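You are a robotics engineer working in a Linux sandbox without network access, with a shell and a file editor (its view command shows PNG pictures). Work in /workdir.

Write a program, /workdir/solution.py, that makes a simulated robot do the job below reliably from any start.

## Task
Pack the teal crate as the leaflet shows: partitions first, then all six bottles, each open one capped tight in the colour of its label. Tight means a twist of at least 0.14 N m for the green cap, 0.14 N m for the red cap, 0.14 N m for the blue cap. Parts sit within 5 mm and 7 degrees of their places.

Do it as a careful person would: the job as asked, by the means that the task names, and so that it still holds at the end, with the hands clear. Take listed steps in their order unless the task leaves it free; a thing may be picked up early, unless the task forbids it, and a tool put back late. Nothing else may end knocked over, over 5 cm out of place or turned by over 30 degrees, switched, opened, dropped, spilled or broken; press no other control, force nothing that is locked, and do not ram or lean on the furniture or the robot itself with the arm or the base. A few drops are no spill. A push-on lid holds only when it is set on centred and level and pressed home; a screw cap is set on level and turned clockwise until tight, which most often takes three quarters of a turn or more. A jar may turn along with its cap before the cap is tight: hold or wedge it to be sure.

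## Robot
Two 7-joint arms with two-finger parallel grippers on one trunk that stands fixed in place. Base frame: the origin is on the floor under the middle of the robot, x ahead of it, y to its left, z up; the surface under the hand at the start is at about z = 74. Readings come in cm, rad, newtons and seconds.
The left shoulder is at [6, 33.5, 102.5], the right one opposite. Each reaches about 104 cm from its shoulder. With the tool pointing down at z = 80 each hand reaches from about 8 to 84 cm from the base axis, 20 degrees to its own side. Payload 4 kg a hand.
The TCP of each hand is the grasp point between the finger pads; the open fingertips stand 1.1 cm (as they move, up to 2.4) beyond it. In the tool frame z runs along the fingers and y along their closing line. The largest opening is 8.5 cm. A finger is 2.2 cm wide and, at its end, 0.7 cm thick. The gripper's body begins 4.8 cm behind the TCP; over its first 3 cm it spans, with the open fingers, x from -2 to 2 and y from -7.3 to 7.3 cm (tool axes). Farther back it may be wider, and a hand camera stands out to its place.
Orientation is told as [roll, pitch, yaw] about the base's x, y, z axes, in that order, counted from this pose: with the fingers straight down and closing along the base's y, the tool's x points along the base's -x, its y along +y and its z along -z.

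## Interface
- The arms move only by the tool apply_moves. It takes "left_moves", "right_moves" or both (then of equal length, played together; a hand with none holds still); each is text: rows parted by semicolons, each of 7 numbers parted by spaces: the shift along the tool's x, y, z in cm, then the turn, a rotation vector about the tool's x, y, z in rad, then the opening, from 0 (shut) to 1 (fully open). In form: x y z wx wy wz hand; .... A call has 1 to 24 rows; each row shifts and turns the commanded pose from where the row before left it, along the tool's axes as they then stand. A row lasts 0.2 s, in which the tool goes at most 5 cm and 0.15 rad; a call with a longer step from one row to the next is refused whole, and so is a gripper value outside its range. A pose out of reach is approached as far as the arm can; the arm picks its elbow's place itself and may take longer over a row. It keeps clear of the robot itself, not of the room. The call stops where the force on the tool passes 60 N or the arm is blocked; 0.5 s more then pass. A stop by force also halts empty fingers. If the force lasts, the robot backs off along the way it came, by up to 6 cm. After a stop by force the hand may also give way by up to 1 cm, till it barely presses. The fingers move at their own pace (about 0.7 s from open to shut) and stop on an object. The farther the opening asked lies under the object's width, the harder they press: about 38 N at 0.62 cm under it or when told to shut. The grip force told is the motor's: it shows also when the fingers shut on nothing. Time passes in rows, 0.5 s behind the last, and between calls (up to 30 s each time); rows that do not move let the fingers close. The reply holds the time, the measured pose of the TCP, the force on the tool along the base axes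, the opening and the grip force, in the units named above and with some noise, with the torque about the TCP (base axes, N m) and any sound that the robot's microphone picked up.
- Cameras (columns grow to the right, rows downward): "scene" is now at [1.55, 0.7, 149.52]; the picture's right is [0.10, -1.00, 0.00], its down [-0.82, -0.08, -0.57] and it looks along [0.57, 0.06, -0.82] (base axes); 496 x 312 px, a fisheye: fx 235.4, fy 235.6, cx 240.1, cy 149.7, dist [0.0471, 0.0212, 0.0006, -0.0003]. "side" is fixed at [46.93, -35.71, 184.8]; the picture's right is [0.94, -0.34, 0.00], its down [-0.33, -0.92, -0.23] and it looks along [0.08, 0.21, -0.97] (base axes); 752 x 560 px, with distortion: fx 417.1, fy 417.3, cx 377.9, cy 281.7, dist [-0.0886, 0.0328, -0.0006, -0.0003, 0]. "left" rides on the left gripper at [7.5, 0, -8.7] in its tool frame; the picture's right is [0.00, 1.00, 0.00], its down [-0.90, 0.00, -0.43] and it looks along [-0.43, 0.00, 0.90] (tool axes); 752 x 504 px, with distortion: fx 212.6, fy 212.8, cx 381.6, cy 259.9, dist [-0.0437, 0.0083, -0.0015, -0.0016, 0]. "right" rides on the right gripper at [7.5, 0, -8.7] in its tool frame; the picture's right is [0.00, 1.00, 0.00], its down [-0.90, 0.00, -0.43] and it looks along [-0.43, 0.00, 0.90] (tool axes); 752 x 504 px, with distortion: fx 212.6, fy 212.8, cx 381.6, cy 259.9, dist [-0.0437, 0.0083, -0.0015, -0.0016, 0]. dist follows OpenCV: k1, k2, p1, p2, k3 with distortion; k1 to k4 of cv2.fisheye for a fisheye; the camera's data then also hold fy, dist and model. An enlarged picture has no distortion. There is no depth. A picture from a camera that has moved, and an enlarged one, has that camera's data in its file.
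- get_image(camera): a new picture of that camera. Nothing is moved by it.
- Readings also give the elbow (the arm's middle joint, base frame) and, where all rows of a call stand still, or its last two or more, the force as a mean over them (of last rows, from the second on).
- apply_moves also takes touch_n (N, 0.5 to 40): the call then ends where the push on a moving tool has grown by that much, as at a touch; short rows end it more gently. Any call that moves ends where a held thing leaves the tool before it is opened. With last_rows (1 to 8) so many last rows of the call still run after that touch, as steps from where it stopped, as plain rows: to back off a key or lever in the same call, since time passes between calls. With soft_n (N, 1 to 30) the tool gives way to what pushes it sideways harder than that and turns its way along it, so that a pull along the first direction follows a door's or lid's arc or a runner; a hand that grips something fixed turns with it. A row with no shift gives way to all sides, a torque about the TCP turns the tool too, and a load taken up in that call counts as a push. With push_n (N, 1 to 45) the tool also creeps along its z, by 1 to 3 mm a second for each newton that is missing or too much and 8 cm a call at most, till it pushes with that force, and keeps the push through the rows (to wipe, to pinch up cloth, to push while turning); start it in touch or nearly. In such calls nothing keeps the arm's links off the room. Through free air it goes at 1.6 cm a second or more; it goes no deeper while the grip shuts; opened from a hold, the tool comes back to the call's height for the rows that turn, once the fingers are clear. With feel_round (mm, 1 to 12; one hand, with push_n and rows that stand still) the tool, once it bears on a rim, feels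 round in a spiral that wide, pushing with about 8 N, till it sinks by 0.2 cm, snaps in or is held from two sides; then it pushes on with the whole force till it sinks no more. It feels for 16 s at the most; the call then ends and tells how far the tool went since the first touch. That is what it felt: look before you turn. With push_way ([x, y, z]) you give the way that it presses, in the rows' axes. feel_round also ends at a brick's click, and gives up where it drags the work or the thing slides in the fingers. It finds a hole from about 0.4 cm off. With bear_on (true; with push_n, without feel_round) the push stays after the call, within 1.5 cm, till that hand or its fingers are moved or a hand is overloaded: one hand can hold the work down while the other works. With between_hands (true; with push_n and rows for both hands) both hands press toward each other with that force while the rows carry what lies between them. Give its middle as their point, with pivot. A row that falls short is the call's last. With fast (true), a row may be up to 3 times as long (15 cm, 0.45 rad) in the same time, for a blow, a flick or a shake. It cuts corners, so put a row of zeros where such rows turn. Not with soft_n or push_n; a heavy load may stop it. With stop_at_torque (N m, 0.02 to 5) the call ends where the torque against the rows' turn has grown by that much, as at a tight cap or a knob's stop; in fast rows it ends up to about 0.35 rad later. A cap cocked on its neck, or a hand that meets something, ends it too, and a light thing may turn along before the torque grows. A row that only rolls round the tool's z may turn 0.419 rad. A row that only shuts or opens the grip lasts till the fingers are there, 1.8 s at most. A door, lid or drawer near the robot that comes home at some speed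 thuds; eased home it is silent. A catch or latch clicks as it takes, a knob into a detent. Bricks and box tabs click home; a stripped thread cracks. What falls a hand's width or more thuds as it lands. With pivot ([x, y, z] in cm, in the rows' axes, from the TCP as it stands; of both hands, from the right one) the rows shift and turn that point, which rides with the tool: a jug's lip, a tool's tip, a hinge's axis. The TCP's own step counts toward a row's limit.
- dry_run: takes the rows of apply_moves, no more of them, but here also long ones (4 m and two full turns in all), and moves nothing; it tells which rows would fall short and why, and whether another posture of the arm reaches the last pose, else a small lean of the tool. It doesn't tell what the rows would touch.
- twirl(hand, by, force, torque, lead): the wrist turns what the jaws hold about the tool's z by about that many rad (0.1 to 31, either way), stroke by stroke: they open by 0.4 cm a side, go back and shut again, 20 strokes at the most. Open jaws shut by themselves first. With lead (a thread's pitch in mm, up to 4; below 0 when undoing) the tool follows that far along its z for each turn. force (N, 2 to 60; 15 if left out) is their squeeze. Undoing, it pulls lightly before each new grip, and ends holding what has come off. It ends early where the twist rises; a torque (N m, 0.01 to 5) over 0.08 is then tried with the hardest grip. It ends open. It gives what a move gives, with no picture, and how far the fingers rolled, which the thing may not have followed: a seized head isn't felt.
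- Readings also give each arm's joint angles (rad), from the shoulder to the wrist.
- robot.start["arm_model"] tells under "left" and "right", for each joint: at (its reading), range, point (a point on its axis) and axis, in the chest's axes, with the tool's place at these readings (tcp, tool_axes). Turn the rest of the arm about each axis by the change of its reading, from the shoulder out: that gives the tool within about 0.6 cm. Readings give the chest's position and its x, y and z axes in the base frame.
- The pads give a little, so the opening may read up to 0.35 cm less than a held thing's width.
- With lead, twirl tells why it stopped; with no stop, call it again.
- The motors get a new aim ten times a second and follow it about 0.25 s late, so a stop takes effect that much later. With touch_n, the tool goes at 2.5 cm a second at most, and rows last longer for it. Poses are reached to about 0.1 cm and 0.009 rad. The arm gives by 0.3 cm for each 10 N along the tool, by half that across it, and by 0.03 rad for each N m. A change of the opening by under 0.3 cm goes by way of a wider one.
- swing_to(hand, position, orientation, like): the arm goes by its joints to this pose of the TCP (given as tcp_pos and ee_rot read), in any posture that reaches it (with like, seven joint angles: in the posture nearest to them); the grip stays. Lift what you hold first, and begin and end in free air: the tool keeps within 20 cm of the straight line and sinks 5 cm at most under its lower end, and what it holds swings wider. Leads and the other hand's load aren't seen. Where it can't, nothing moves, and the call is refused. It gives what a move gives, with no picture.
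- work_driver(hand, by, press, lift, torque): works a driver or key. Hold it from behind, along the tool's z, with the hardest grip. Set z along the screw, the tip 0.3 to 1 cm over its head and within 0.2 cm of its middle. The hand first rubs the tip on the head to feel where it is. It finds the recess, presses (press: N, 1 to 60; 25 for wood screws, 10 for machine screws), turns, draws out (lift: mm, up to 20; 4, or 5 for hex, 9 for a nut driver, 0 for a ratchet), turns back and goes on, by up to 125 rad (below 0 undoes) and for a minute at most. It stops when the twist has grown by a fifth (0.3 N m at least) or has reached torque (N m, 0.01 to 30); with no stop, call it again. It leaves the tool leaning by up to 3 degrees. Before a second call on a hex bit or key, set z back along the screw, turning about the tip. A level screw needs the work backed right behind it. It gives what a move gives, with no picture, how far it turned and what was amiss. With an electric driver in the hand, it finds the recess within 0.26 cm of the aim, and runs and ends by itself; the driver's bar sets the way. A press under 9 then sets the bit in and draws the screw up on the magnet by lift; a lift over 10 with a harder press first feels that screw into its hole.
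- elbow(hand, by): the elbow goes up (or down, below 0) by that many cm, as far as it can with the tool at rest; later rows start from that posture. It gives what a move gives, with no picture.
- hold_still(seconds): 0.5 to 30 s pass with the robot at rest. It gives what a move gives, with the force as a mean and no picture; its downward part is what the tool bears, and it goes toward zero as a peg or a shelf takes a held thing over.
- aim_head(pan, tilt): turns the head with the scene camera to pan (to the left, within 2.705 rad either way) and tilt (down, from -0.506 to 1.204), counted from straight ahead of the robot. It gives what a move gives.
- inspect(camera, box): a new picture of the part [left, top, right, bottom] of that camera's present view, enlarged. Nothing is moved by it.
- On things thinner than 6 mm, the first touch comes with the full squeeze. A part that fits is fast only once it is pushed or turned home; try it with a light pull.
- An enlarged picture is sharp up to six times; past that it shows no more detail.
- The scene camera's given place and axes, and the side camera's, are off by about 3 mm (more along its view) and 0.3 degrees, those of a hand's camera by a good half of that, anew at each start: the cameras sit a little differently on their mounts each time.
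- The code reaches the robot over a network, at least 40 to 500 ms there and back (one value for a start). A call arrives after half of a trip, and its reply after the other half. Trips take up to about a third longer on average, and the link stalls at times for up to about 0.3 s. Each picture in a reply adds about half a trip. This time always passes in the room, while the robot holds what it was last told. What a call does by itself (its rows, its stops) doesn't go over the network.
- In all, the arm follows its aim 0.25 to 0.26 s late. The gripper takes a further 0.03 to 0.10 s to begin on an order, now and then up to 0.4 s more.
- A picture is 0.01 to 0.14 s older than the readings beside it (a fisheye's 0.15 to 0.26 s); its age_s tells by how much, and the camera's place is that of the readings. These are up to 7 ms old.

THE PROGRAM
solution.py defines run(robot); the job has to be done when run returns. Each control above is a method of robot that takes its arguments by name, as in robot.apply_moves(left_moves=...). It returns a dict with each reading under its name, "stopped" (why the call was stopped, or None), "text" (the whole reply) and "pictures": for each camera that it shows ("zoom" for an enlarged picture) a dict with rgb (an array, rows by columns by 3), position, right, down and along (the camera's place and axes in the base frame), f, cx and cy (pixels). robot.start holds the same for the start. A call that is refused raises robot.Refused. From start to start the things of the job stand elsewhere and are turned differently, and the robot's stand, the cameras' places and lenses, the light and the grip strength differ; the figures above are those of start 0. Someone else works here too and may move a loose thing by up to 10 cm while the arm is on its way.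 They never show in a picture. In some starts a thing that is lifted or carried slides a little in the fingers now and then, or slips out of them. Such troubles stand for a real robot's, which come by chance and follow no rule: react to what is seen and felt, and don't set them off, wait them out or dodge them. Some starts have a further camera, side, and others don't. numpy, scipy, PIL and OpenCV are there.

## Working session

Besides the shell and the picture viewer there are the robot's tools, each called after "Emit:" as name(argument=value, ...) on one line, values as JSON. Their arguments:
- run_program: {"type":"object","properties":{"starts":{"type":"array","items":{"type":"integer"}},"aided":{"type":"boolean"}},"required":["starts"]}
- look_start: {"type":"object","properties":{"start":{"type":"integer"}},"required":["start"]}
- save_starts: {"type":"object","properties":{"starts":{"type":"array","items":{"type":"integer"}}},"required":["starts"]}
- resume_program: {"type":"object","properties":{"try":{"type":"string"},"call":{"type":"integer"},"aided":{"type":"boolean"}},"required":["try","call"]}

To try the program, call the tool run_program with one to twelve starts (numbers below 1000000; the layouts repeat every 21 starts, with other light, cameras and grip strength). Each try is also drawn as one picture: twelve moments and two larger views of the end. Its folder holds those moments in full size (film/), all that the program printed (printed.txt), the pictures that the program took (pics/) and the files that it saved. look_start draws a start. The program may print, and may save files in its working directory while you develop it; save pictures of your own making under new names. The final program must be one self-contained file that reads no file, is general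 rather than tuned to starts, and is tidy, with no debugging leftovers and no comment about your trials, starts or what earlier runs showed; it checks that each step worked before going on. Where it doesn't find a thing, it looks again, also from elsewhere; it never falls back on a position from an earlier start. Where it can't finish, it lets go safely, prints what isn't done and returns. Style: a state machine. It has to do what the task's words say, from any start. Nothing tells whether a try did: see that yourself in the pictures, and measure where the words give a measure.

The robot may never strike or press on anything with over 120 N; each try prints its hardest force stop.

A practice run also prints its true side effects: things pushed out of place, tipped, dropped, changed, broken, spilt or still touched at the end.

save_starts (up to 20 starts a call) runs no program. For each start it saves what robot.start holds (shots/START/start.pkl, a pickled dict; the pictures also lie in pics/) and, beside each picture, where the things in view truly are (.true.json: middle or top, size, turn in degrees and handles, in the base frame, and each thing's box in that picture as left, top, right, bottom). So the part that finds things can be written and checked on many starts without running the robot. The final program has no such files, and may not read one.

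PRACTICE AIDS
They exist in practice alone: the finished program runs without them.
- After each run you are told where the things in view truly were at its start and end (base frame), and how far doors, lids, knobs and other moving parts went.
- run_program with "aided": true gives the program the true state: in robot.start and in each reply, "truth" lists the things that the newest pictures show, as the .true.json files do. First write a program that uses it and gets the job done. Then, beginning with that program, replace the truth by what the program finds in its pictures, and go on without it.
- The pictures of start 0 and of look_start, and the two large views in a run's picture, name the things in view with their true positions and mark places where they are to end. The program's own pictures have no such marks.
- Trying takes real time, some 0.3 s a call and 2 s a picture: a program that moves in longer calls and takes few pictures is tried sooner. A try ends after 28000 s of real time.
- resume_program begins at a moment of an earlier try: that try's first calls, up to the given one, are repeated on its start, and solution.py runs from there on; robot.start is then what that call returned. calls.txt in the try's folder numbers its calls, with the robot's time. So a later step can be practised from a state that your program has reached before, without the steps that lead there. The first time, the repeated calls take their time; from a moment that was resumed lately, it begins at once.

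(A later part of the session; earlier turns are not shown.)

```bash
cd /workdir; cat src/4_plan.py src/4b_rescue.py
```

```text
# ---------------------------------------------------------------------------------------------- planning

YAWS = np.arange(24) * TURN / 24
WIDE = {"plate": 2.6, "bottle": 6.0, "cap": 5.4}        # opening with which a thing is approached
SKIM = {"plate": 9.0, "bottle": 3.0, "cap": 2.5}      # how high over the bare table a thing is carried
STRIDE = 2.0                                            # from one pose to the next on its way
SLACK = 0.75                                            # how much wider than a thing the fingers let go of it
SHOULDER_WIDTH, SHOULDER_HEIGHT = 3.45, 11.14           # where a bottle is held against the twist of its cap


def holds_of(thing):
    """Ways to hold a thing, as frames of the hand in the thing's frame, and what speaks against each."""
    tips = fingertips(thing.width)
    if thing.kind == "plate":
        offsets = (0.0,) if thing.length > 3 * PITCH - 1 else (-PITCH / 2, PITCH / 2)
        offset, lean = grid(offsets, np.radians((0, -15, 15, -28, 28, -40, 40))).T
        pinch = at(x=offset, z=PLATE_HEIGHT - 1.9 + 1.6 * abs(lean), pitch=-lean)
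    elif thing.kind == "bottle":
        lean = np.radians((0, 10, 18, 26, 34, 42, 50))
        pinch = at(z=12.9 + 0.9 * lean, pitch=-lean)
    else:
        lean = np.radians((0, -8, 8, -16, 16, -24, 24, -32))
        pinch = at(z=0.3 + 1.1 * np.sin(abs(lean)) + 0.8 * np.cos(lean), pitch=-lean)
    return pinch @ at(z=tips - 0.8), 4 * lean ** 2 + 0.5 * abs(lean)


def stands_of(thing, base, may_tip):
    """The frames that are as good as the given one for the thing, and what speaks against each."""
    if thing.kind != "plate":
        return at(*base[:3, 3], yaw=YAWS), np.zeros(len(YAWS))
    yaw, tip = grid((0, np.pi), (0, -0.05, 0.05, -0.1, 0.1, -0.15, 0.15, -0.2, 0.2) if may_tip else [0]).T
    return base @ at(z=0.7, roll=tip, yaw=yaw) @ at(z=-0.7), 60 * tip ** 2 + 80 * np.maximum(abs(tip) - 0.1, 0)


def crowding(poses, opening, obstacles):
    gaps = clearance(poses, opening, obstacles)
    return np.where(gaps > 0, 4 * np.maximum(1 - gaps, 0) ** 2, np.inf)


def descents(arm, stands, holds, rise):
    """For each stand and hold: the hand's pose aloft over the stand, a given rise above it, and at it."""
    low = arm.unwound(pose_of(stands @ holds).reshape(-1, 6))
    near = low.copy()
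    near[:, :3] += rise * np.broadcast_to(stands, (stands @ holds).shape)[..., :3, 2].reshape(-1, 3)
    return np.stack([arm.aloft(near, 10 - rise), near, low], 1)


def rate_descents(arm, routes, opening, obstacles, joints=None):
    postures, cost = arm.rehearse(routes, joints)
    possible = np.isfinite(cost)
    if possible.any():
        low, above = routes[possible, -1], routes[possible, -2]
        cost[possible] += np.max([crowding(poses, opening, obstacles) for poses in (low, (low + above) / 2, above)], 0)
    return postures, cost


def pick_routes(arm, thing, stands, holds):
    routes = descents(arm, stands, holds, rise=4.2)
    if thing.kind == "plate":
        routes[:, 1] = arm.eased(routes[:, 1], reach=72.0)
    return routes


def place_routes(arm, thing, seats, holds):
    return descents(arm, seats, holds, rise=entry_height(thing) + 0.6)


def entry_height(thing):
    """How far above its seat a thing comes into the crate or onto its bottle."""
    return 14.0 - CAP_HOME if thing.kind == "cap" else CRATE_RIM - CRATE_FLOOR


def strokes(yaws, cost, limit=3.0):
    """For poses round a cap: how many steps a hand can turn clockwise from each, and their mean cost."""
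    order = np.argsort(yaws)
    counts, total = np.zeros(len(yaws), int), np.array(cost)
    for before, index in zip(order, order[1:]):
        if max(cost[before], cost[index]) < cost.min() + limit:
            counts[index], total[index] = counts[before] + 1, total[before] + cost[index]
    return counts, total / (counts + 1)


def rate_places(arm, thing, routes, obstacles, joints=None):
    """The cost of each route to a seat, for one hold; a cap also needs room to be turned."""
    cost = rate_descents(arm, routes, thing.width + SLACK, obstacles, joints)[1]
    if thing.kind == "cap":
        for part in np.split(np.arange(len(routes)), len(routes) // len(YAWS)):
            counts, mean = strokes(routes[part, -1, 5], cost[part])
            cost[part] = np.where(counts >= 3, mean + 8 / np.maximum(counts, 1), np.inf)
    return cost


@dataclass
class Grasp:
    cost: float
    arm: Arm
    hold: np.ndarray            # the hand in the frame of the thing
    width: float                # of the thing between the fingers
    opening: float              # with which they come
    route: np.ndarray           # poses on the way to the thing, the last of them round it
    joints: np.ndarray          # the posture at the first of them


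def cheapest(plans):
    return min((plan for plan in plans if plan and np.isfinite(plan.cost)), key=lambda plan: plan.cost, default=None)


def plan_transfer(arms, thing, seat, things):
    """The best hand and grasp to bring a thing from where it is to the seat, or None."""
    holds, hold_cost = holds_of(thing)
    stands, stand_cost = stands_of(thing, thing.frame, may_tip=True)
    seats = stands_of(thing, seat, may_tip=False)[0]
    plans = []
    for arm in arms:
        picks = pick_routes(arm, thing, stands[None], holds[:, None])
        pick_cost = rate_descents(arm, picks, WIDE[thing.kind], skins(things, thing))[1].reshape(len(holds), -1)
        pick_cost += stand_cost
        if np.isinf(pick_cost).all():
            continue
        places = place_routes(arm, thing, seats[None], holds[:, None])
        place_cost = rate_places(arm, thing, places, skins(things, thing, thing.bottle)).reshape(len(holds), -1)
        picks, places = picks.reshape(len(holds), -1, 3, 6), places.reshape(len(holds), -1, 3, 6)
        total = (hold_cost[:, None, None] + pick_cost[:, :, None] + place_cost[:, None]
                 + 0.08 * abs(picks[:, :, None, 2, 5] - places[:, None, :, 2, 5]))
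        hold, stand, place = np.unravel_index(np.argsort(total, axis=None)[:60], total.shape)
        postures, strain = arm.rehearse(np.hstack([picks[hold, stand][:, (0, 1, 2, 1, 0)], places[hold, place]]))
        cost = total[hold, stand, place] + strain
        best = cost.argmin()
        plans.append(Grasp(cost[best], arm, holds[hold[best]], thing.width, WIDE[thing.kind],
                           picks[hold[best], stand[best]], postures[best, 0]))
    return cheapest(plans)


def way_round(arm, goal, things):
    """The corners of a short way for the arm's load to the goal that leads over as few things as it can."""
    start, hazard = arm.load.position[:2], np.zeros((400, 400), np.float32)
    for thing in sorted(things, key=lambda thing: thing.skin()[:, 2].max()):
        points = thing.skin()
        cv2.fillConvexPoly(hazard, cv2.convexHull(np.int32(2 * points[:, :2] + (0, 200))), points[:, 2].max() - TABLE)
    size = 17 + 2 * int(0.6 * arm.load.length)
    hazard = cv2.dilate(hazard, cv2.getStructuringElement(cv2.MORPH_ELLIPSE, (size, size)))
    nodes = grid(np.arange(44, 82, 3), np.arange(-54, 50, 3))
    reach = max(norm([start, goal] - arm.shoulder[:2]).max(), 66)
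    nodes = nodes[(norm(nodes - start) + norm(nodes - goal) < norm(goal - start) + 22)
                  & (norm(nodes - arm.shoulder[:2]) < reach + 1)]
    nodes = np.vstack([start, goal, nodes])
    legs = nodes - nodes[:, None]
    cells = np.int32(2 * (nodes[:, None, None] + np.linspace(0, 1, 40)[:, None] * legs[:, :, None]) + (0, 200))
    cost = norm(legs) * (1 + hazard[cells[..., 1], cells[..., 0]].mean(2)) + 2
    onward, corners = dijkstra(cost, indices=1, return_predecessors=True)[1], [0]
    while corners[-1] != 1:
        corners.append(onward[corners[-1]])
    return nodes[corners]


def way_over(arm, corners, yaw, obstacles):
    """Poses that carry the arm's load along the corners and to the yaw, and its height over the table in each.

    The load stays low wherever it can, so that it comes to no harm if it slips.
    """
    load = arm.load
    x, y = np.vstack([corners[:1]] + [np.linspace(start, end, int(norm(end - start) / STRIDE) + 2)[1:]
                                      for start, end in zip(corners, corners[1:])]).T
    yaws = np.linspace(arm.aim[5], yaw, len(x))

    def poses():
        result = pose_of(at(x, y, TABLE + heights, yaw=yaws - pose_of(arm.hold)[5]) @ arm.hold)
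        result[:, 5] = yaws + wrapped(result[:, 5] - yaws)
        return arm.eased(result, reach=72.7)

    around = carried(np.linalg.inv(at(x, y, TABLE, yaw=yaws)), obstacles)
    near = np.hypot(np.maximum(abs(around[..., 0]) - load.length / 2, 0), around[..., 1]) < (1.6 if load.length else 3.3)
    heights = np.maximum((near * (around[..., 2] + (2.2 if load.length else 1.5))).max(1), SKIM[load.kind])
    cramped = heights < CLEAR - TABLE
    while cramped.any():
        cramped[cramped] = clearance(poses()[cramped], load.width, obstacles) < 1.0
        heights += 2 * cramped
        cramped &= heights < CLEAR - TABLE
    heights = ndimage.grey_closing(ndimage.maximum_filter1d(heights, 3), 5)
    return poses(), heights


def plan_carry(arm, route, things):
    """Poses that bring the arm's load over the end of the route, with its heights, or None if the arm cannot."""
    others = [thing for thing in things if thing.frame is not None and thing is not arm.load]
    corners = way_round(arm, (frame(route[-1]) @ np.linalg.inv(arm.hold))[:2, 3], others)
    for corners in (corners, corners[[0, -1]]):
        poses, heights = way_over(arm, corners, route[-1, 5], skins(others))
        if np.isfinite(arm.rehearse(np.vstack([poses[::2], poses[-1:], route[1:]])[None], arm.joints)[1][0]):
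            return poses, heights
    return None


def plan_delivery(arm, seat, things):
    """The best route that sets the arm's load on the seat, and the poses and heights on the way there."""
    load = arm.load
    routes = place_routes(arm, load, stands_of(load, seat, may_tip=False)[0], arm.hold)
    cost = rate_places(arm, load, routes, skins(things, load, load.bottle), arm.joints)
    cost += 0.08 * abs(routes[:, 2, 5] - arm.aim[5])
    for best in np.argsort(cost)[:min(4, np.isfinite(cost).sum())]:
        way = plan_carry(arm, routes[best], things)
        if way:
            return routes[best], *way
    raise Trouble("the hand cannot bring it to its place")


def lookout(arm, point, turn, height):
    """A pose over the point; with a turn of 0 the camera is on the side of the shoulder, with pi beyond the point."""
    out = point[:2] - arm.shoulder[:2]
    return arm.eased(np.array([*point[:2] - 2 * out / norm(out), TABLE + height, 0, 0, np.arctan2(out[1], out[0]) + turn]))


def over_mouth(arm, bottle, camera):
    """A pose, at the arm's present yaw, that puts the camera (a point in the hand's frame) over the bottle."""
    pose = np.array([*bottle.position + (0, 0, 19.5), 0, 0, arm.aim[5]])
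    for _ in range(3):
        pose[:2] += bottle.position[:2] - carried(frame(arm.eased(pose)), camera[None])[0, :2]
    return arm.eased(pose)


def about_axis(pose, point, angles):
    """The pose turned by each of the angles about the upright axis through the point."""
    angles = np.asarray(angles, float)
    result = pose_of(at(*point, yaw=angles) @ at(*-np.asarray(point)) @ frame(pose))
    result[..., 5] = pose[5] + angles
    return result


def steps(first, last):
    """Angles from one to the other, a row apart."""
    return np.linspace(first, last, int(abs(last - first) / 0.13) + 2)[1:]


def free_turn(arm, point, way, obstacles):
    """How far the hand can turn from where it is, the given way round the upright axis through the point."""
    arc = about_axis(arm.aim, point, way * YAWS[1:])
    routes = arc[np.minimum.outer(*[np.arange(len(arc))] * 2)]
    cost = rate_descents(arm, routes, 2 * CAP_RADIUS + SLACK, obstacles, arm.joints)[1]
    return way * YAWS[1] * np.cumprod(cost < 5).sum()


def closeness(candidates, other):
    """What speaks against each set of link points for being near those of the other arm."""
    apart = norm(candidates[:, :, None] - other).min((1, 2))
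    return np.where(apart > 12, 0.1 * np.maximum(17 - apart, 0) ** 2, np.inf)


@dataclass
class Tightening:
    cost: float
    holder: Arm
    holder_route: np.ndarray    # poses high beside the bottle, beside it, and round its shoulder
    holder_joints: np.ndarray
    turner: Arm
    turner_route: np.ndarray    # poses high above the cap, just above it, and round it where a stroke begins
    turner_joints: np.ndarray
    stroke: float


def side_routes(arm, foot, outwards):
    """Routes that take a bottle in the crate by its shoulder from outside, and what speaks against each."""
    skew, lean, upturned = grid((0, -0.2, 0.2, -0.5, 0.5, -0.85, 0.85, -1.2, 1.2), np.radians((82, 75)), (0, 1)).T
    heading = np.arctan2(-outwards[1], -outwards[0]) + skew
    back = -4.5 * np.column_stack([np.cos(heading), np.sin(heading), np.zeros((len(heading), 4))])
    low = arm.unwound(pose_of(at(*foot[:2], foot[2] + SHOULDER_HEIGHT, pitch=lean * (2 * upturned - 1),
                                 yaw=heading + np.pi * upturned) @ at(z=1.8)))
    high = lifted(low + back, 12.5)
    high[:, 4] *= 0.6
    from_behind = 20 * np.maximum(-np.cos(heading) - 0.2, 0)
    return np.stack([high, low + back, low], 1), abs(skew) + upturned + from_behind


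def plan_tightening(arms, cap, foot, outwards, obstacles):
    """The best way for one hand to hold the bottle at the foot from the side while the other turns its cap."""
    holds, hold_cost = holds_of(cap)
    plans = []
    for holder, turner in itertools.permutations(arms):
        sides, side_cost = side_routes(holder, foot, outwards)
        side_postures, strain = rate_descents(holder, sides, SHOULDER_WIDTH + 1.0, obstacles)
        side_links = holder.links(side_postures)
        side_cost += strain + closeness(side_links.reshape(len(sides), -1, 3), turner.links(turner.rest_joints))
        tops = pick_routes(turner, cap, at(*foot[:2], foot[2] + CAP_HOME + 0.2, yaw=YAWS)[None], holds[:, None])
        top_postures, top_cost = rate_descents(turner, tops, cap.width + SLACK, obstacles)
        top_cost += np.repeat(hold_cost, len(YAWS))
        possible = np.isfinite(top_cost)
        for side in np.argsort(side_cost)[:4]:
            if np.isinf(side_cost[side]) or not possible.any():
                break
            hand = carried(frame(sides[side, 2]), hand_skin(SHOULDER_WIDTH))
            cost = top_cost + closeness(turner.links(top_postures[:, 2]), side_links[side, 2])
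            cost[possible] += crowding(tops[possible, 2], cap.width + SLACK, hand)
            for part, count in itertools.product(np.split(np.arange(len(tops)), len(holds)), (2, 3, 4)):
                order = part[np.argsort(tops[part, 2, 5])]
                worst = np.lib.stride_tricks.sliding_window_view(cost[order], count + 1).max(1)
                top = order[worst.argmin() + count]
                plans.append(Tightening(side_cost[side] + worst.min() + 3 / count,
                                        holder, sides[side], side_postures[side, 0],
                                        turner, tops[top], top_postures[top, 0], count * YAWS[1]))
    return cheapest(plans)


# -------------------------------------------------------------------------- planning for what has fallen

GAPE = 1.4                      # how much wider than a fallen thing the fingers come
STEEPEST = np.radians(63)       # how far a hand may lean down at the table


@dataclass
class Rescue:
    cost: float
    pick: Grasp
    landing: Grasp              # the hand that brings the thing upright, to the table or to its seat
    giving: Grasp = None        # both hands in mid-air, if the thing has to pass from one to the other
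    taking: Grasp = None


def all_holds(thing):
    """All sorts of holds on a thing: for each sort the width, the hand's frames in the thing's, and how insecure each is."""
    if thing.kind == "plate":
        offsets = (0, -PITCH / 2, PITCH / 2, 1.5 - thing.length / 2, thing.length / 2 - 1.5)
        x, z, pitch, flip = grid(offsets, (1.6, 4.4), YAWS, (0, np.pi)).T
        tips = [(thing.width, at(x, 0, z, pitch=pitch) @ at(z=-0.8, yaw=flip), 0 * x)]
        x, face, depth, lean, flip = grid(offsets, (-1, 1), (0.3, 0.7, 1.3), (0, -0.35, 0.35), (0, np.pi)).T
        tips += [(PLATE_HEIGHT - 0.15, at(x, 0, PLATE_HEIGHT / 2, roll=face * np.pi / 2)
                  @ at(z=1.1 * np.sin(abs(lean)) - depth, pitch=lean, yaw=flip), (1 + 3 * abs(lean)) / depth - 1)]
    else:
        pitch, yaw = grid(YAWS, np.arctan2(*thing.frame[2, 1::-1]) + YAWS[::2]).T
        spots = ((thing.width, 13.3, 0.8), (4.5, 6.5, 1.2)) if thing.kind == "bottle" else (
            (thing.width, 0.8, 0.1), (thing.width, 0.8, 0.5))
        tips = [(width, at(z=z, pitch=pitch, yaw=yaw) @ at(z=-depth), 0 * yaw) for width, z, depth in spots]
    return [(width, frames @ at(z=fingertips(width)), risk) for width, frames, risk in tips]


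def lean_of(hands):
    return np.arccos(np.clip(hands[..., 2, 2], -1, 1))


def off_centre(place, thing, holds):
    """What speaks against each hold for the twist that the thing's weight has on it."""
    return 0.04 * norm((place @ holds)[..., :2, 3] - (place @ at(z=thing.height / 2))[:2, 3]) ** 2


def plan_picks(arms, thing, things):
    """The best ways to take the thing as it lies."""
    picks = []
    for arm, (width, holds, risk) in itertools.product(arms, all_holds(thing)):
        lowest = carried(thing.frame @ holds, hand_skin(width, spacing=100))[..., 2].min(1)
        possible = (lean_of(thing.frame @ holds) < STEEPEST) & (lowest > TABLE - 0.2)
        holds = holds[possible]
        if len(holds):
            routes = descents(arm, thing.frame @ holds, np.eye(4), rise=4.5)
            postures, cost = rate_descents(arm, routes, width + GAPE, skins(things))
            cost += risk[possible] + 2 * lean_of(thing.frame @ holds) ** 2 + off_centre(thing.frame, thing, holds)
            cost += np.where(lean_of(holds) < STEEPEST, lean_of(holds) ** 2, 5)
            picks += [Grasp(cost[index], arm, holds[index], width, width + GAPE, routes[index], postures[index, 0])
                      for index in np.argsort(cost)[:10] if np.isfinite(cost[index])]
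    return sorted(picks, key=lambda pick: pick.cost)


def plan_landing(arm, thing, hold, width, seat, things):
    """The best way to bring a partition that is held so to its seat, or anything else to a bare spot of the table."""
    obstacles = skins(things, thing)
    if thing.round:
        spots = grid(np.arange(47, 68, 3), np.arange(-40, 36, 3))
        room = np.minimum(norm(spots[:, None] - obstacles[:, :2]).min(1), 11)
        spot = spots[(norm(spots - (54, 14 * arm.side)) - 8 * room).argmin()]
        routes = descents(arm, at(*spot, TABLE, yaw=YAWS), hold, rise=3.0)
    else:
        routes = place_routes(arm, thing, stands_of(thing, seat, may_tip=False)[0], hold)
    postures, cost = rate_descents(arm, routes, width + SLACK, obstacles)
    best = cost.argmin()
    cost = cost[best] + off_centre(np.eye(4), thing, hold) * 3 + 2 * lean_of(hold) ** 2
    return Grasp(cost, arm, hold, width, width + GAPE, routes[best], postures[best, 0])


def second_holds(thing, pick):
    """The best holds from above, with their widths, that keep clear of the thing and of the hand that has it."""
    far_up = at(z=2 * OVERHEAD)
    first = np.vstack([carried(far_up @ pick.hold @ at(z=back), hand_skin(opening, spacing=0.7))
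                       for back, opening in ((0, pick.width), (0, pick.opening), (2, pick.opening), (5, pick.opening))])
    obstacles = np.vstack([first, carried(far_up @ np.linalg.inv(thing.frame), thing.skin())])
    width, holds, _ = all_holds(thing)[thing.kind == "cap"]
    holds = holds[lean_of(holds) < 0.8]
    cost = 3 * off_centre(np.eye(4), thing, holds) + 2 * lean_of(holds) ** 2
    cost += np.max([crowding(pose_of(far_up @ holds @ at(z=back)), width + GAPE, obstacles) for back in (0, 2, 5)], 0)
    return [(cost[index], holds[index], width) for index in np.argsort(cost)[:5] if np.isfinite(cost[index])]


def plan_meeting(thing, pick, landing, things):
    """Where in mid-air the thing best passes from the hand that picks it up to the one that lands it."""
    random = np.random.default_rng(thing.failures)
    spots = at(*random.uniform((44, -8, OVERHEAD), (58, 8, OVERHEAD + 3), (4000, 3)).T)
    spots[:, :3, :3] = Rotation.random(len(spots), random).as_matrix()
    spots = spots @ at(z=-thing.height / 2)
    cost = np.zeros(len(spots))
    for grasp in (pick, landing):
        poses = pose_of(spots @ grasp.hold)
        cost += 2 * norm((spots @ grasp.hold)[:, :3, 2] - (-0.3, 0.75 * grasp.arm.side, 0.6)) ** 2
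        cost[(abs(poses[:, 3]) > 2) | (abs(poses[:, 4]) > 1.2)] = np.inf
    likely = np.argsort(cost)[:150]
    cost, ways = cost[likely], []
    for grasp in (pick, landing):
        routes = descents(grasp.arm, spots[likely] @ grasp.hold, np.eye(4), rise=9.0)[:, 1:]
        postures, strain = rate_descents(grasp.arm, routes, grasp.opening, skins(things, thing))
        links = grasp.arm.links(postures)
        cost += strain + np.where(links[..., 2].min((1, 2)) > CLEAR + 8, 0, np.inf)
        ways.append((routes, postures, links[:, 1]))
    cost += [closeness(one[None], other)[0] for one, other in zip(ways[0][2], ways[1][2])]
    best = cost.argmin()
    return [replace(grasp, cost=cost[best], route=routes[best], joints=postures[best, 0])
            for grasp, (routes, postures, _) in zip((pick, landing), ways)]


def plan_rescue(arms, thing, seat, things):
    """The best way to get the thing upright, with one hand or else with both, or None."""
    picks, plans = plan_picks(arms, thing, things), []
    for pick in [pick for pick in picks if lean_of(pick.hold) < STEEPEST][:12]:
        landing = plan_landing(pick.arm, thing, pick.hold, pick.width, seat, things)
        plans.append(Rescue(pick.cost + landing.cost, pick, landing))
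    for pick in picks:
        if cheapest(plans) and cheapest(plans).cost < pick.cost + 8:
            break
        other = arms[pick.arm is arms[0]]
        landing = cheapest(replace(landing, cost=landing.cost + cost) for cost, hold, width in second_holds(thing, pick)
                           for landing in [plan_landing(other, thing, hold, width, seat, things)])
        if landing:
            giving, taking = plan_meeting(thing, pick, landing, things)
            plans.append(Rescue(pick.cost + landing.cost + giving.cost / 2 + 3, pick, landing, giving, taking))
    return cheapest(plans)


def plan_shove(arms, thing, things):
    """The best way to push the thing along the table into the open with shut fingers, or None."""
    obstacles, skin, ways, plans = skins(things, thing), thing.skin(), ring(1, 0, 16), []
    passing = skin + np.multiply.outer(np.linspace(1, 8, 6), ways)[:, :, None]
    gaps = KDTree(obstacles[obstacles[:, 2] > skin[:, 2].min() + 0.3, :2]).query(passing[..., :2])[0]
    middle = thing.middle[:3, 3]
    in_line = abs(np.cross(ways[:, None], skin - middle)[..., 2]) < 1.5
    starts = middle - ways * (2.2 + (in_line * (ways @ (middle - skin).T)).max(1, keepdims=True))
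    way, pitch, yaw = grid(range(len(ways)), (0, -0.4, 0.4), YAWS[::2]).T
    way = way.astype(int)
    hands = at(z=0.05 + 1.1 * np.sin(abs(pitch)), pitch=pitch, yaw=yaw) @ at(z=fingertips(0))
    for arm in arms:
        routes = descents(arm, at(*starts[way, :2].T, TABLE), hands, rise=4.0)
        postures, cost = rate_descents(arm, routes, 0, skins(things))
        pushes = routes[:, 2:] + np.pad(ways[way], ((0, 0), (0, 3)))[:, None] * [[3], [6], [9]]
        cost += rate_descents(arm, pushes, 0, obstacles)[1] + 60 * np.exp(-gaps).mean((0, 2))[way] + abs(pitch)
        best = cost.argmin()
        plans.append(Grasp(cost[best], arm, None, 0, 0, np.vstack([routes[best], pushes[best, -1]]), postures[best, 0]))
    return cheapest(plans)
```

```bash
cd /workdir; sed -n 1,290p src/5_job.py
```

```text
# --------------------------------------------------------------------------------------------------- job

TRIES = 8                       # for each thing
SNUG = 0.29                     # N m: the twist at which a cap counts as tight, well over the 0.14 asked for
NOTABLE = {"plate": 0.35, "bottle": 0.3, "cap": 0.12}        # a slide in the fingers that is more than noise
FEELERS = ((0, 0), (0, 0), (1, 0), (-1, 0), (0, 1), (0, -1), (2, 0), (-2, 0))       # offsets to try after a bump
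LOOKOUTS = ((52, 14), (50, 42), (70, 30), (66, 4))          # spots for the left hand to search from


def shifted(route, before, after):
    """The route moved along with a thing whose frame has changed."""
    result = pose_of(after @ np.linalg.inv(before) @ frame(route))
    result[..., 5] = route[..., 5] + wrapped(result[..., 5] - route[..., 5])
    return result


class Packer:
    """The state machine: each state is a method that does one step, checks it and returns the next state."""

    def __init__(self, robot):
        readings = dict(robot.start)
        self.arms = [Arm(robot, name, readings) for name in ("left", "right")]
        self.crate, self.holder = Thing("crate", "crate", "teal"), Thing("partition holder", "holder", "wood")
        self.parts = parts_list()
        self.things = [Thing("leaflet", "leaflet", "paper"), self.crate] + self.parts + [self.holder]
        self.eyes = Eyes(robot, self.arms, self.things)
        self.thing, self.arm = self.crate, self.arms[0]     # what is being worked on, and by which arm
        self.plan = self.rescue = self.route = self.first_sight = None
        self.bumps = 0

    def run(self):
        state = self.survey
        for _ in range(600):
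            try:
                state = state()
            except Exception as trouble:
                print(f"Trouble with the {self.thing.name}: {trouble}")
                self.thing.failures += 1
                state = self.recover
            if state is None or self.thing.failures >= TRIES:
                break
        self.finish()

    # Moving about

    def other(self, arm):
        return self.arms[arm is self.arms[0]]

    def nearer_arm(self, thing):
        return min(self.arms, key=lambda arm: norm(thing.position - arm.shoulder))

    def travel(self, arm, pose, joints=None):
        """Takes an empty hand to the pose by a swing high over the table."""
        high = arm.aloft(pose)
        joints = arm.posture(high) if joints is None else joints
        if arm.aim[2] < ALOFT - 1:
            arm.go(arm.aloft(arm.aim))
        between = pose_of(arm.chain(np.linspace(arm.joints, joints, 12)[1:-1])[0])
        if clearance(between, arm.opening, skins(self.things)).min() < 1:
            arm.swing(arm.rest, arm.rest_joints)
        arm.swing(high, joints)
        if pose[2] < high[2] - 0.1:
            arm.go(arm.near_aim(pose))

    def park(self, arm):
        if norm(arm.aim - arm.rest) > 0.1:
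            self.travel(arm, arm.rest, arm.rest_joints)
        if arm.opening < FULL_OPENING:
            arm.grip(FULL_OPENING)

    def look_down_on(self, thing, turn=1.5):
        """Brings the nearer hand over the thing, for a clear view of it."""
        arm = self.arm = self.nearer_arm(thing)
        self.park(self.other(arm))
        self.travel(arm, lookout(arm, thing.position, (arm.side * turn) % TURN, 26))
        arm.grip(FULL_OPENING)
        return arm

    def withdraw(self, arm):
        """Lets go and takes the hand straight out from between the things."""
        arm.load, arm.aim = None, arm.pose
        if arm.aim[2] < ALOFT - 1:
            arm.grip(min(arm.width + SLACK, FULL_OPENING))
            arm.aim, wrist = arm.pose, frame(arm.pose)[:3, 2]
            if wrist[2] < 0.4:
                arm.go(arm.aim + (*4.5 * wrist[:2], 0, 0, 0, 0), pace=0.8)
            arm.go(lifted(arm.aim, 3), arm.aloft(arm.aim, 4), pace=(0.8, 2.5))
        arm.grip(FULL_OPENING)

    def put_down(self, arm):
        """Swings the load over the end of its grasp's route, and lowers it there until it touches."""
        arm.move(arm.overhead(arm.aim))
        arm.swing(arm.overhead(arm.grasp.route[0]), arm.grasp.joints)
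        high, near, low = arm.near_aim(arm.grasp.route)
        arm.go(high)
        if not arm.move(near, pace=0.5, touch_n=4):
            arm.move(lifted(low, -0.5), pace=0.25, touch_n=3)

    def back_off(self, grasp):
        """Takes a hand away from a thing that the other one holds."""
        arm = grasp.arm
        arm.load = None
        arm.grip(grasp.opening)
        arm.go(arm.near_aim(grasp.route[0]), pace=0.8)
        self.park(arm)

    # Looking

    def locate(self, thing, arm=None):
        """Finds a thing close to where it is thought to be. Tells its frame before."""
        before = thing.frame
        if not self.eyes.locate(arm or self.arm, thing):
            raise Trouble(f"the {thing.name} is not where it was")
        if thing.bottle and thing.packed:
            thing.bottle.frame = at(*thing.position[:2], thing.bottle.position[2])
        return before

    def views(self):
        """Sets of pictures of the whole table: first with the hands out of the way, then from more and more spots."""
        for arm in self.arms:
            self.park(arm)
        pictures = self.eyes.head_views() + [self.eyes.overview(arm.name) for arm in self.arms]
        yield pictures
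        for (x, y), arm in itertools.product(LOOKOUTS, self.arms):
            self.park(self.other(arm))
            self.travel(arm, lookout(arm, np.array([x, y * arm.side]), np.pi + 1.6 * arm.side, 36))
            pictures = pictures[-2:] + [self.eyes.overview(arm.name)]
            yield pictures

    def close_ups(self, thing, points):
        """Pictures of the points round a thing, from those of three sides that a hand can get to."""
        arm = self.arm = self.nearer_arm(thing)
        self.park(self.other(arm))
        pictures = []
        for turn in (0.9, 3.0, 5.2)[::-arm.side]:
            with contextlib.suppress(Trouble):
                self.travel(arm, lookout(arm, points.mean(0), turn, 25))
                pictures.append(self.eyes.picture(arm.name, points))
        return pictures

    def search(self, wanted):
        """Looks for all that stands on the table, for as long as a wanted thing is missing. Tells what is missing."""
        missing = [thing for thing in self.things if thing.kind != "plate" and not thing.packed]
        for pictures in self.views():
            missing = [thing for thing in missing if not self.eyes.find(thing, pictures, places(thing))]
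            if not set(missing) & set(wanted):
                break
        return missing

    def seat(self):
        """Where the present thing belongs."""
        if self.thing.bottle:
            return at(*self.thing.bottle.position) @ at(z=CAP_HOME)
        return self.crate.frame @ self.thing.seat

    def check_load(self):
        """Checks that the load is still in the fingers, and follows it where it has slid."""
        arm = self.arm
        if not arm.holding:
            raise Trouble("it slipped out of the fingers")
        slide = self.eyes.in_hand(arm, arm.grasp.hold) @ np.linalg.inv(self.first_sight)
        slid = norm(carried(slide, arm.load.ends) - arm.load.ends).max()
        arm.hold = slide @ arm.grasp.hold if slid > NOTABLE[arm.load.kind] else arm.grasp.hold
        arm.load.frame = frame(arm.pose) @ np.linalg.inv(arm.hold)

    # States that prepare the job

    def survey(self):
        """Looks over the table for the crate."""
        if self.crate in self.search([self.crate]):
            raise Trouble("it is nowhere to be seen")
        return self.calibrate

    def calibrate(self):
        """Learns how the cameras sit on their mounts, from views of the crate from several sides."""
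        for arm in self.arms:
            pictures = []
            for turn, height in ((0.7, 28), (2.2, 19), (4.1, 28), (5.6, 19))[::-arm.side]:
                self.travel(arm, lookout(arm, self.crate.position, turn, height))
                if not pictures:
                    self.locate(self.crate, arm)
                pictures.append(self.eyes.picture(arm.name, self.crate.surroundings(1.5)))
            self.eyes.calibrate_hand(arm, pictures, self.crate)
            self.park(arm)
        self.eyes.calibrate_head(self.crate)
        return self.choose_side

    def choose_side(self):
        """The crate is alike both ways round: the open bottles go to the side where the hands can tighten them."""
        def cost(side):
            model = [Thing("crate", "crate", "teal", frame=side)] + parts_list()
            for part in model[1:]:
                part.frame, part.capped = side @ part.seat, True
            fixed = [thing for thing in model + self.things[:1] if thing.kind != "cap"]
            plans = [plan_tightening(self.arms, cap, cap.bottle.position, -side[:3, 1], skins(fixed, cap.bottle))
                     for cap in model if cap.kind == "cap"]
            return sum(plan.cost if plan else 100 for plan in plans)

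        self.search([thing for thing in self.things if thing.kind not in ("leaflet", "plate")])
        sides = [side for side in (self.crate.frame, self.crate.frame @ at(yaw=np.pi)) if side[0, 1] > -0.5]
        self.crate.frame = min(sides, key=cost) if len(sides) > 1 else sides[0]
        return self.choose_part

    def choose_part(self):
        """Takes the parts in the leaflet's order, and then the caps that are still to be tightened."""
        for self.thing in self.parts:
            if self.thing.round and self.thing.frame is None and not self.thing.failures:
                return self.find_fallen
        for self.thing in self.parts:
            if self.thing.frame is None:
                return self.find_partitions if self.thing.kind == "plate" else self.find_fallen
            if not self.thing.packed:
                return self.approach
        for self.thing in self.parts:
            if self.thing.kind == "cap" and not self.thing.tight:
                return self.hold_bottle
        return self.inspect_work

    def find_partitions(self):
        """Finds from above how the holder is turned and which partition stands in which groove."""
        if self.holder.frame is None:
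            raise Trouble("its holder is nowhere to be seen")
        arm = self.look_down_on(self.holder, 1.5 + 0.7 * (self.thing.failures % 3))
        pictures = [self.eyes.picture(arm.name, self.holder.surroundings(7))]
        if not self.eyes.find(self.holder, pictures, places(self.holder, 6)):
            raise Trouble("its holder is not where it was")
        self.eyes.find_plates([self.eyes.picture(arm.name, self.holder.surroundings(3))], self.holder)
        return self.find_fallen if self.thing.frame is None else self.approach

    # States that bring a part to its place

    def approach(self):
        """Brings a hand over the thing and looks whether it is still there."""
        thing, before = self.thing, self.thing.frame
        direct = None if thing.fallen else plan_transfer(self.arms, thing, self.seat(), self.things)
        self.rescue = None if direct else plan_rescue(self.arms, thing, self.seat(), self.things)
        if not direct and not self.rescue:
            return self.shove
        plan = self.plan = direct or self.rescue.pick
        arm = self.arm = plan.arm
        self.park(self.other(arm))
        self.travel(arm, plan.route[0], plan.joints)
        if self.eyes.refresh(arm):
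            return self.approach
        if not thing.fallen:
            self.locate(thing)
        if distance(before, thing.frame) > 1.5:
            return self.approach
        plan.route = arm.near_aim(shifted(plan.route, before, thing.frame))
        return self.grasp

    def grasp(self):
        """Looks once more from just above the thing, then goes down round it and shuts the fingers."""
        arm, thing, plan = self.arm, self.thing, self.plan
        arm.go(plan.route[1], opening=plan.opening)
        before = self.locate(thing)
        if distance(before, thing.frame) > 1:
            return self.approach
        plan.route = shifted(plan.route, before, thing.frame)
        arm.go(plan.route[1])
        if arm.move(plan.route[2], pace=0.35, touch_n=4):
            raise Trouble("the fingers met something on the way down")
        arm.settle(plan.route[2])
        thing.base, self.bumps = None, 0
        arm.take(thing, plan)
        return self.lift_fallen if self.rescue else self.lift

    def lift(self):
        """Notes how the thing looks in the fingers, and lifts it off."""
        arm, (_, near, low) = self.arm, self.plan.route
        arm.wait()
        self.first_sight = self.eyes.in_hand(arm, arm.hold) if self.thing.round else arm.hold
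        arm.go(near if self.thing.kind == "plate" else lifted(low, SKIM[self.thing.kind]), pace=0.6)
        return self.carry

    def carry(self):
        """Carries the thing a stretch of its way, and looks ahead before the next one."""
        arm = self.arm
        if self.thing.round or not arm.holding:
            self.check_load()
        self.eyes.refresh(arm)
        self.route, poses, heights = plan_delivery(arm, self.seat(), self.things)
        stops = [index for index in range(4, min(10, len(poses) - 5)) if heights[index:index + 2].max() < 4]
        arm.go(*poses[:stops[-1] + 1 if stops else None], pace=STRIDE + 0.1)
        return self.carry if stops else self.line_up

    def line_up(self):
        """Looks where exactly the thing's place is, and brings it right over that."""
        arm, thing, seat, hover = self.arm, self.thing, self.seat(), self.arm.aim
```

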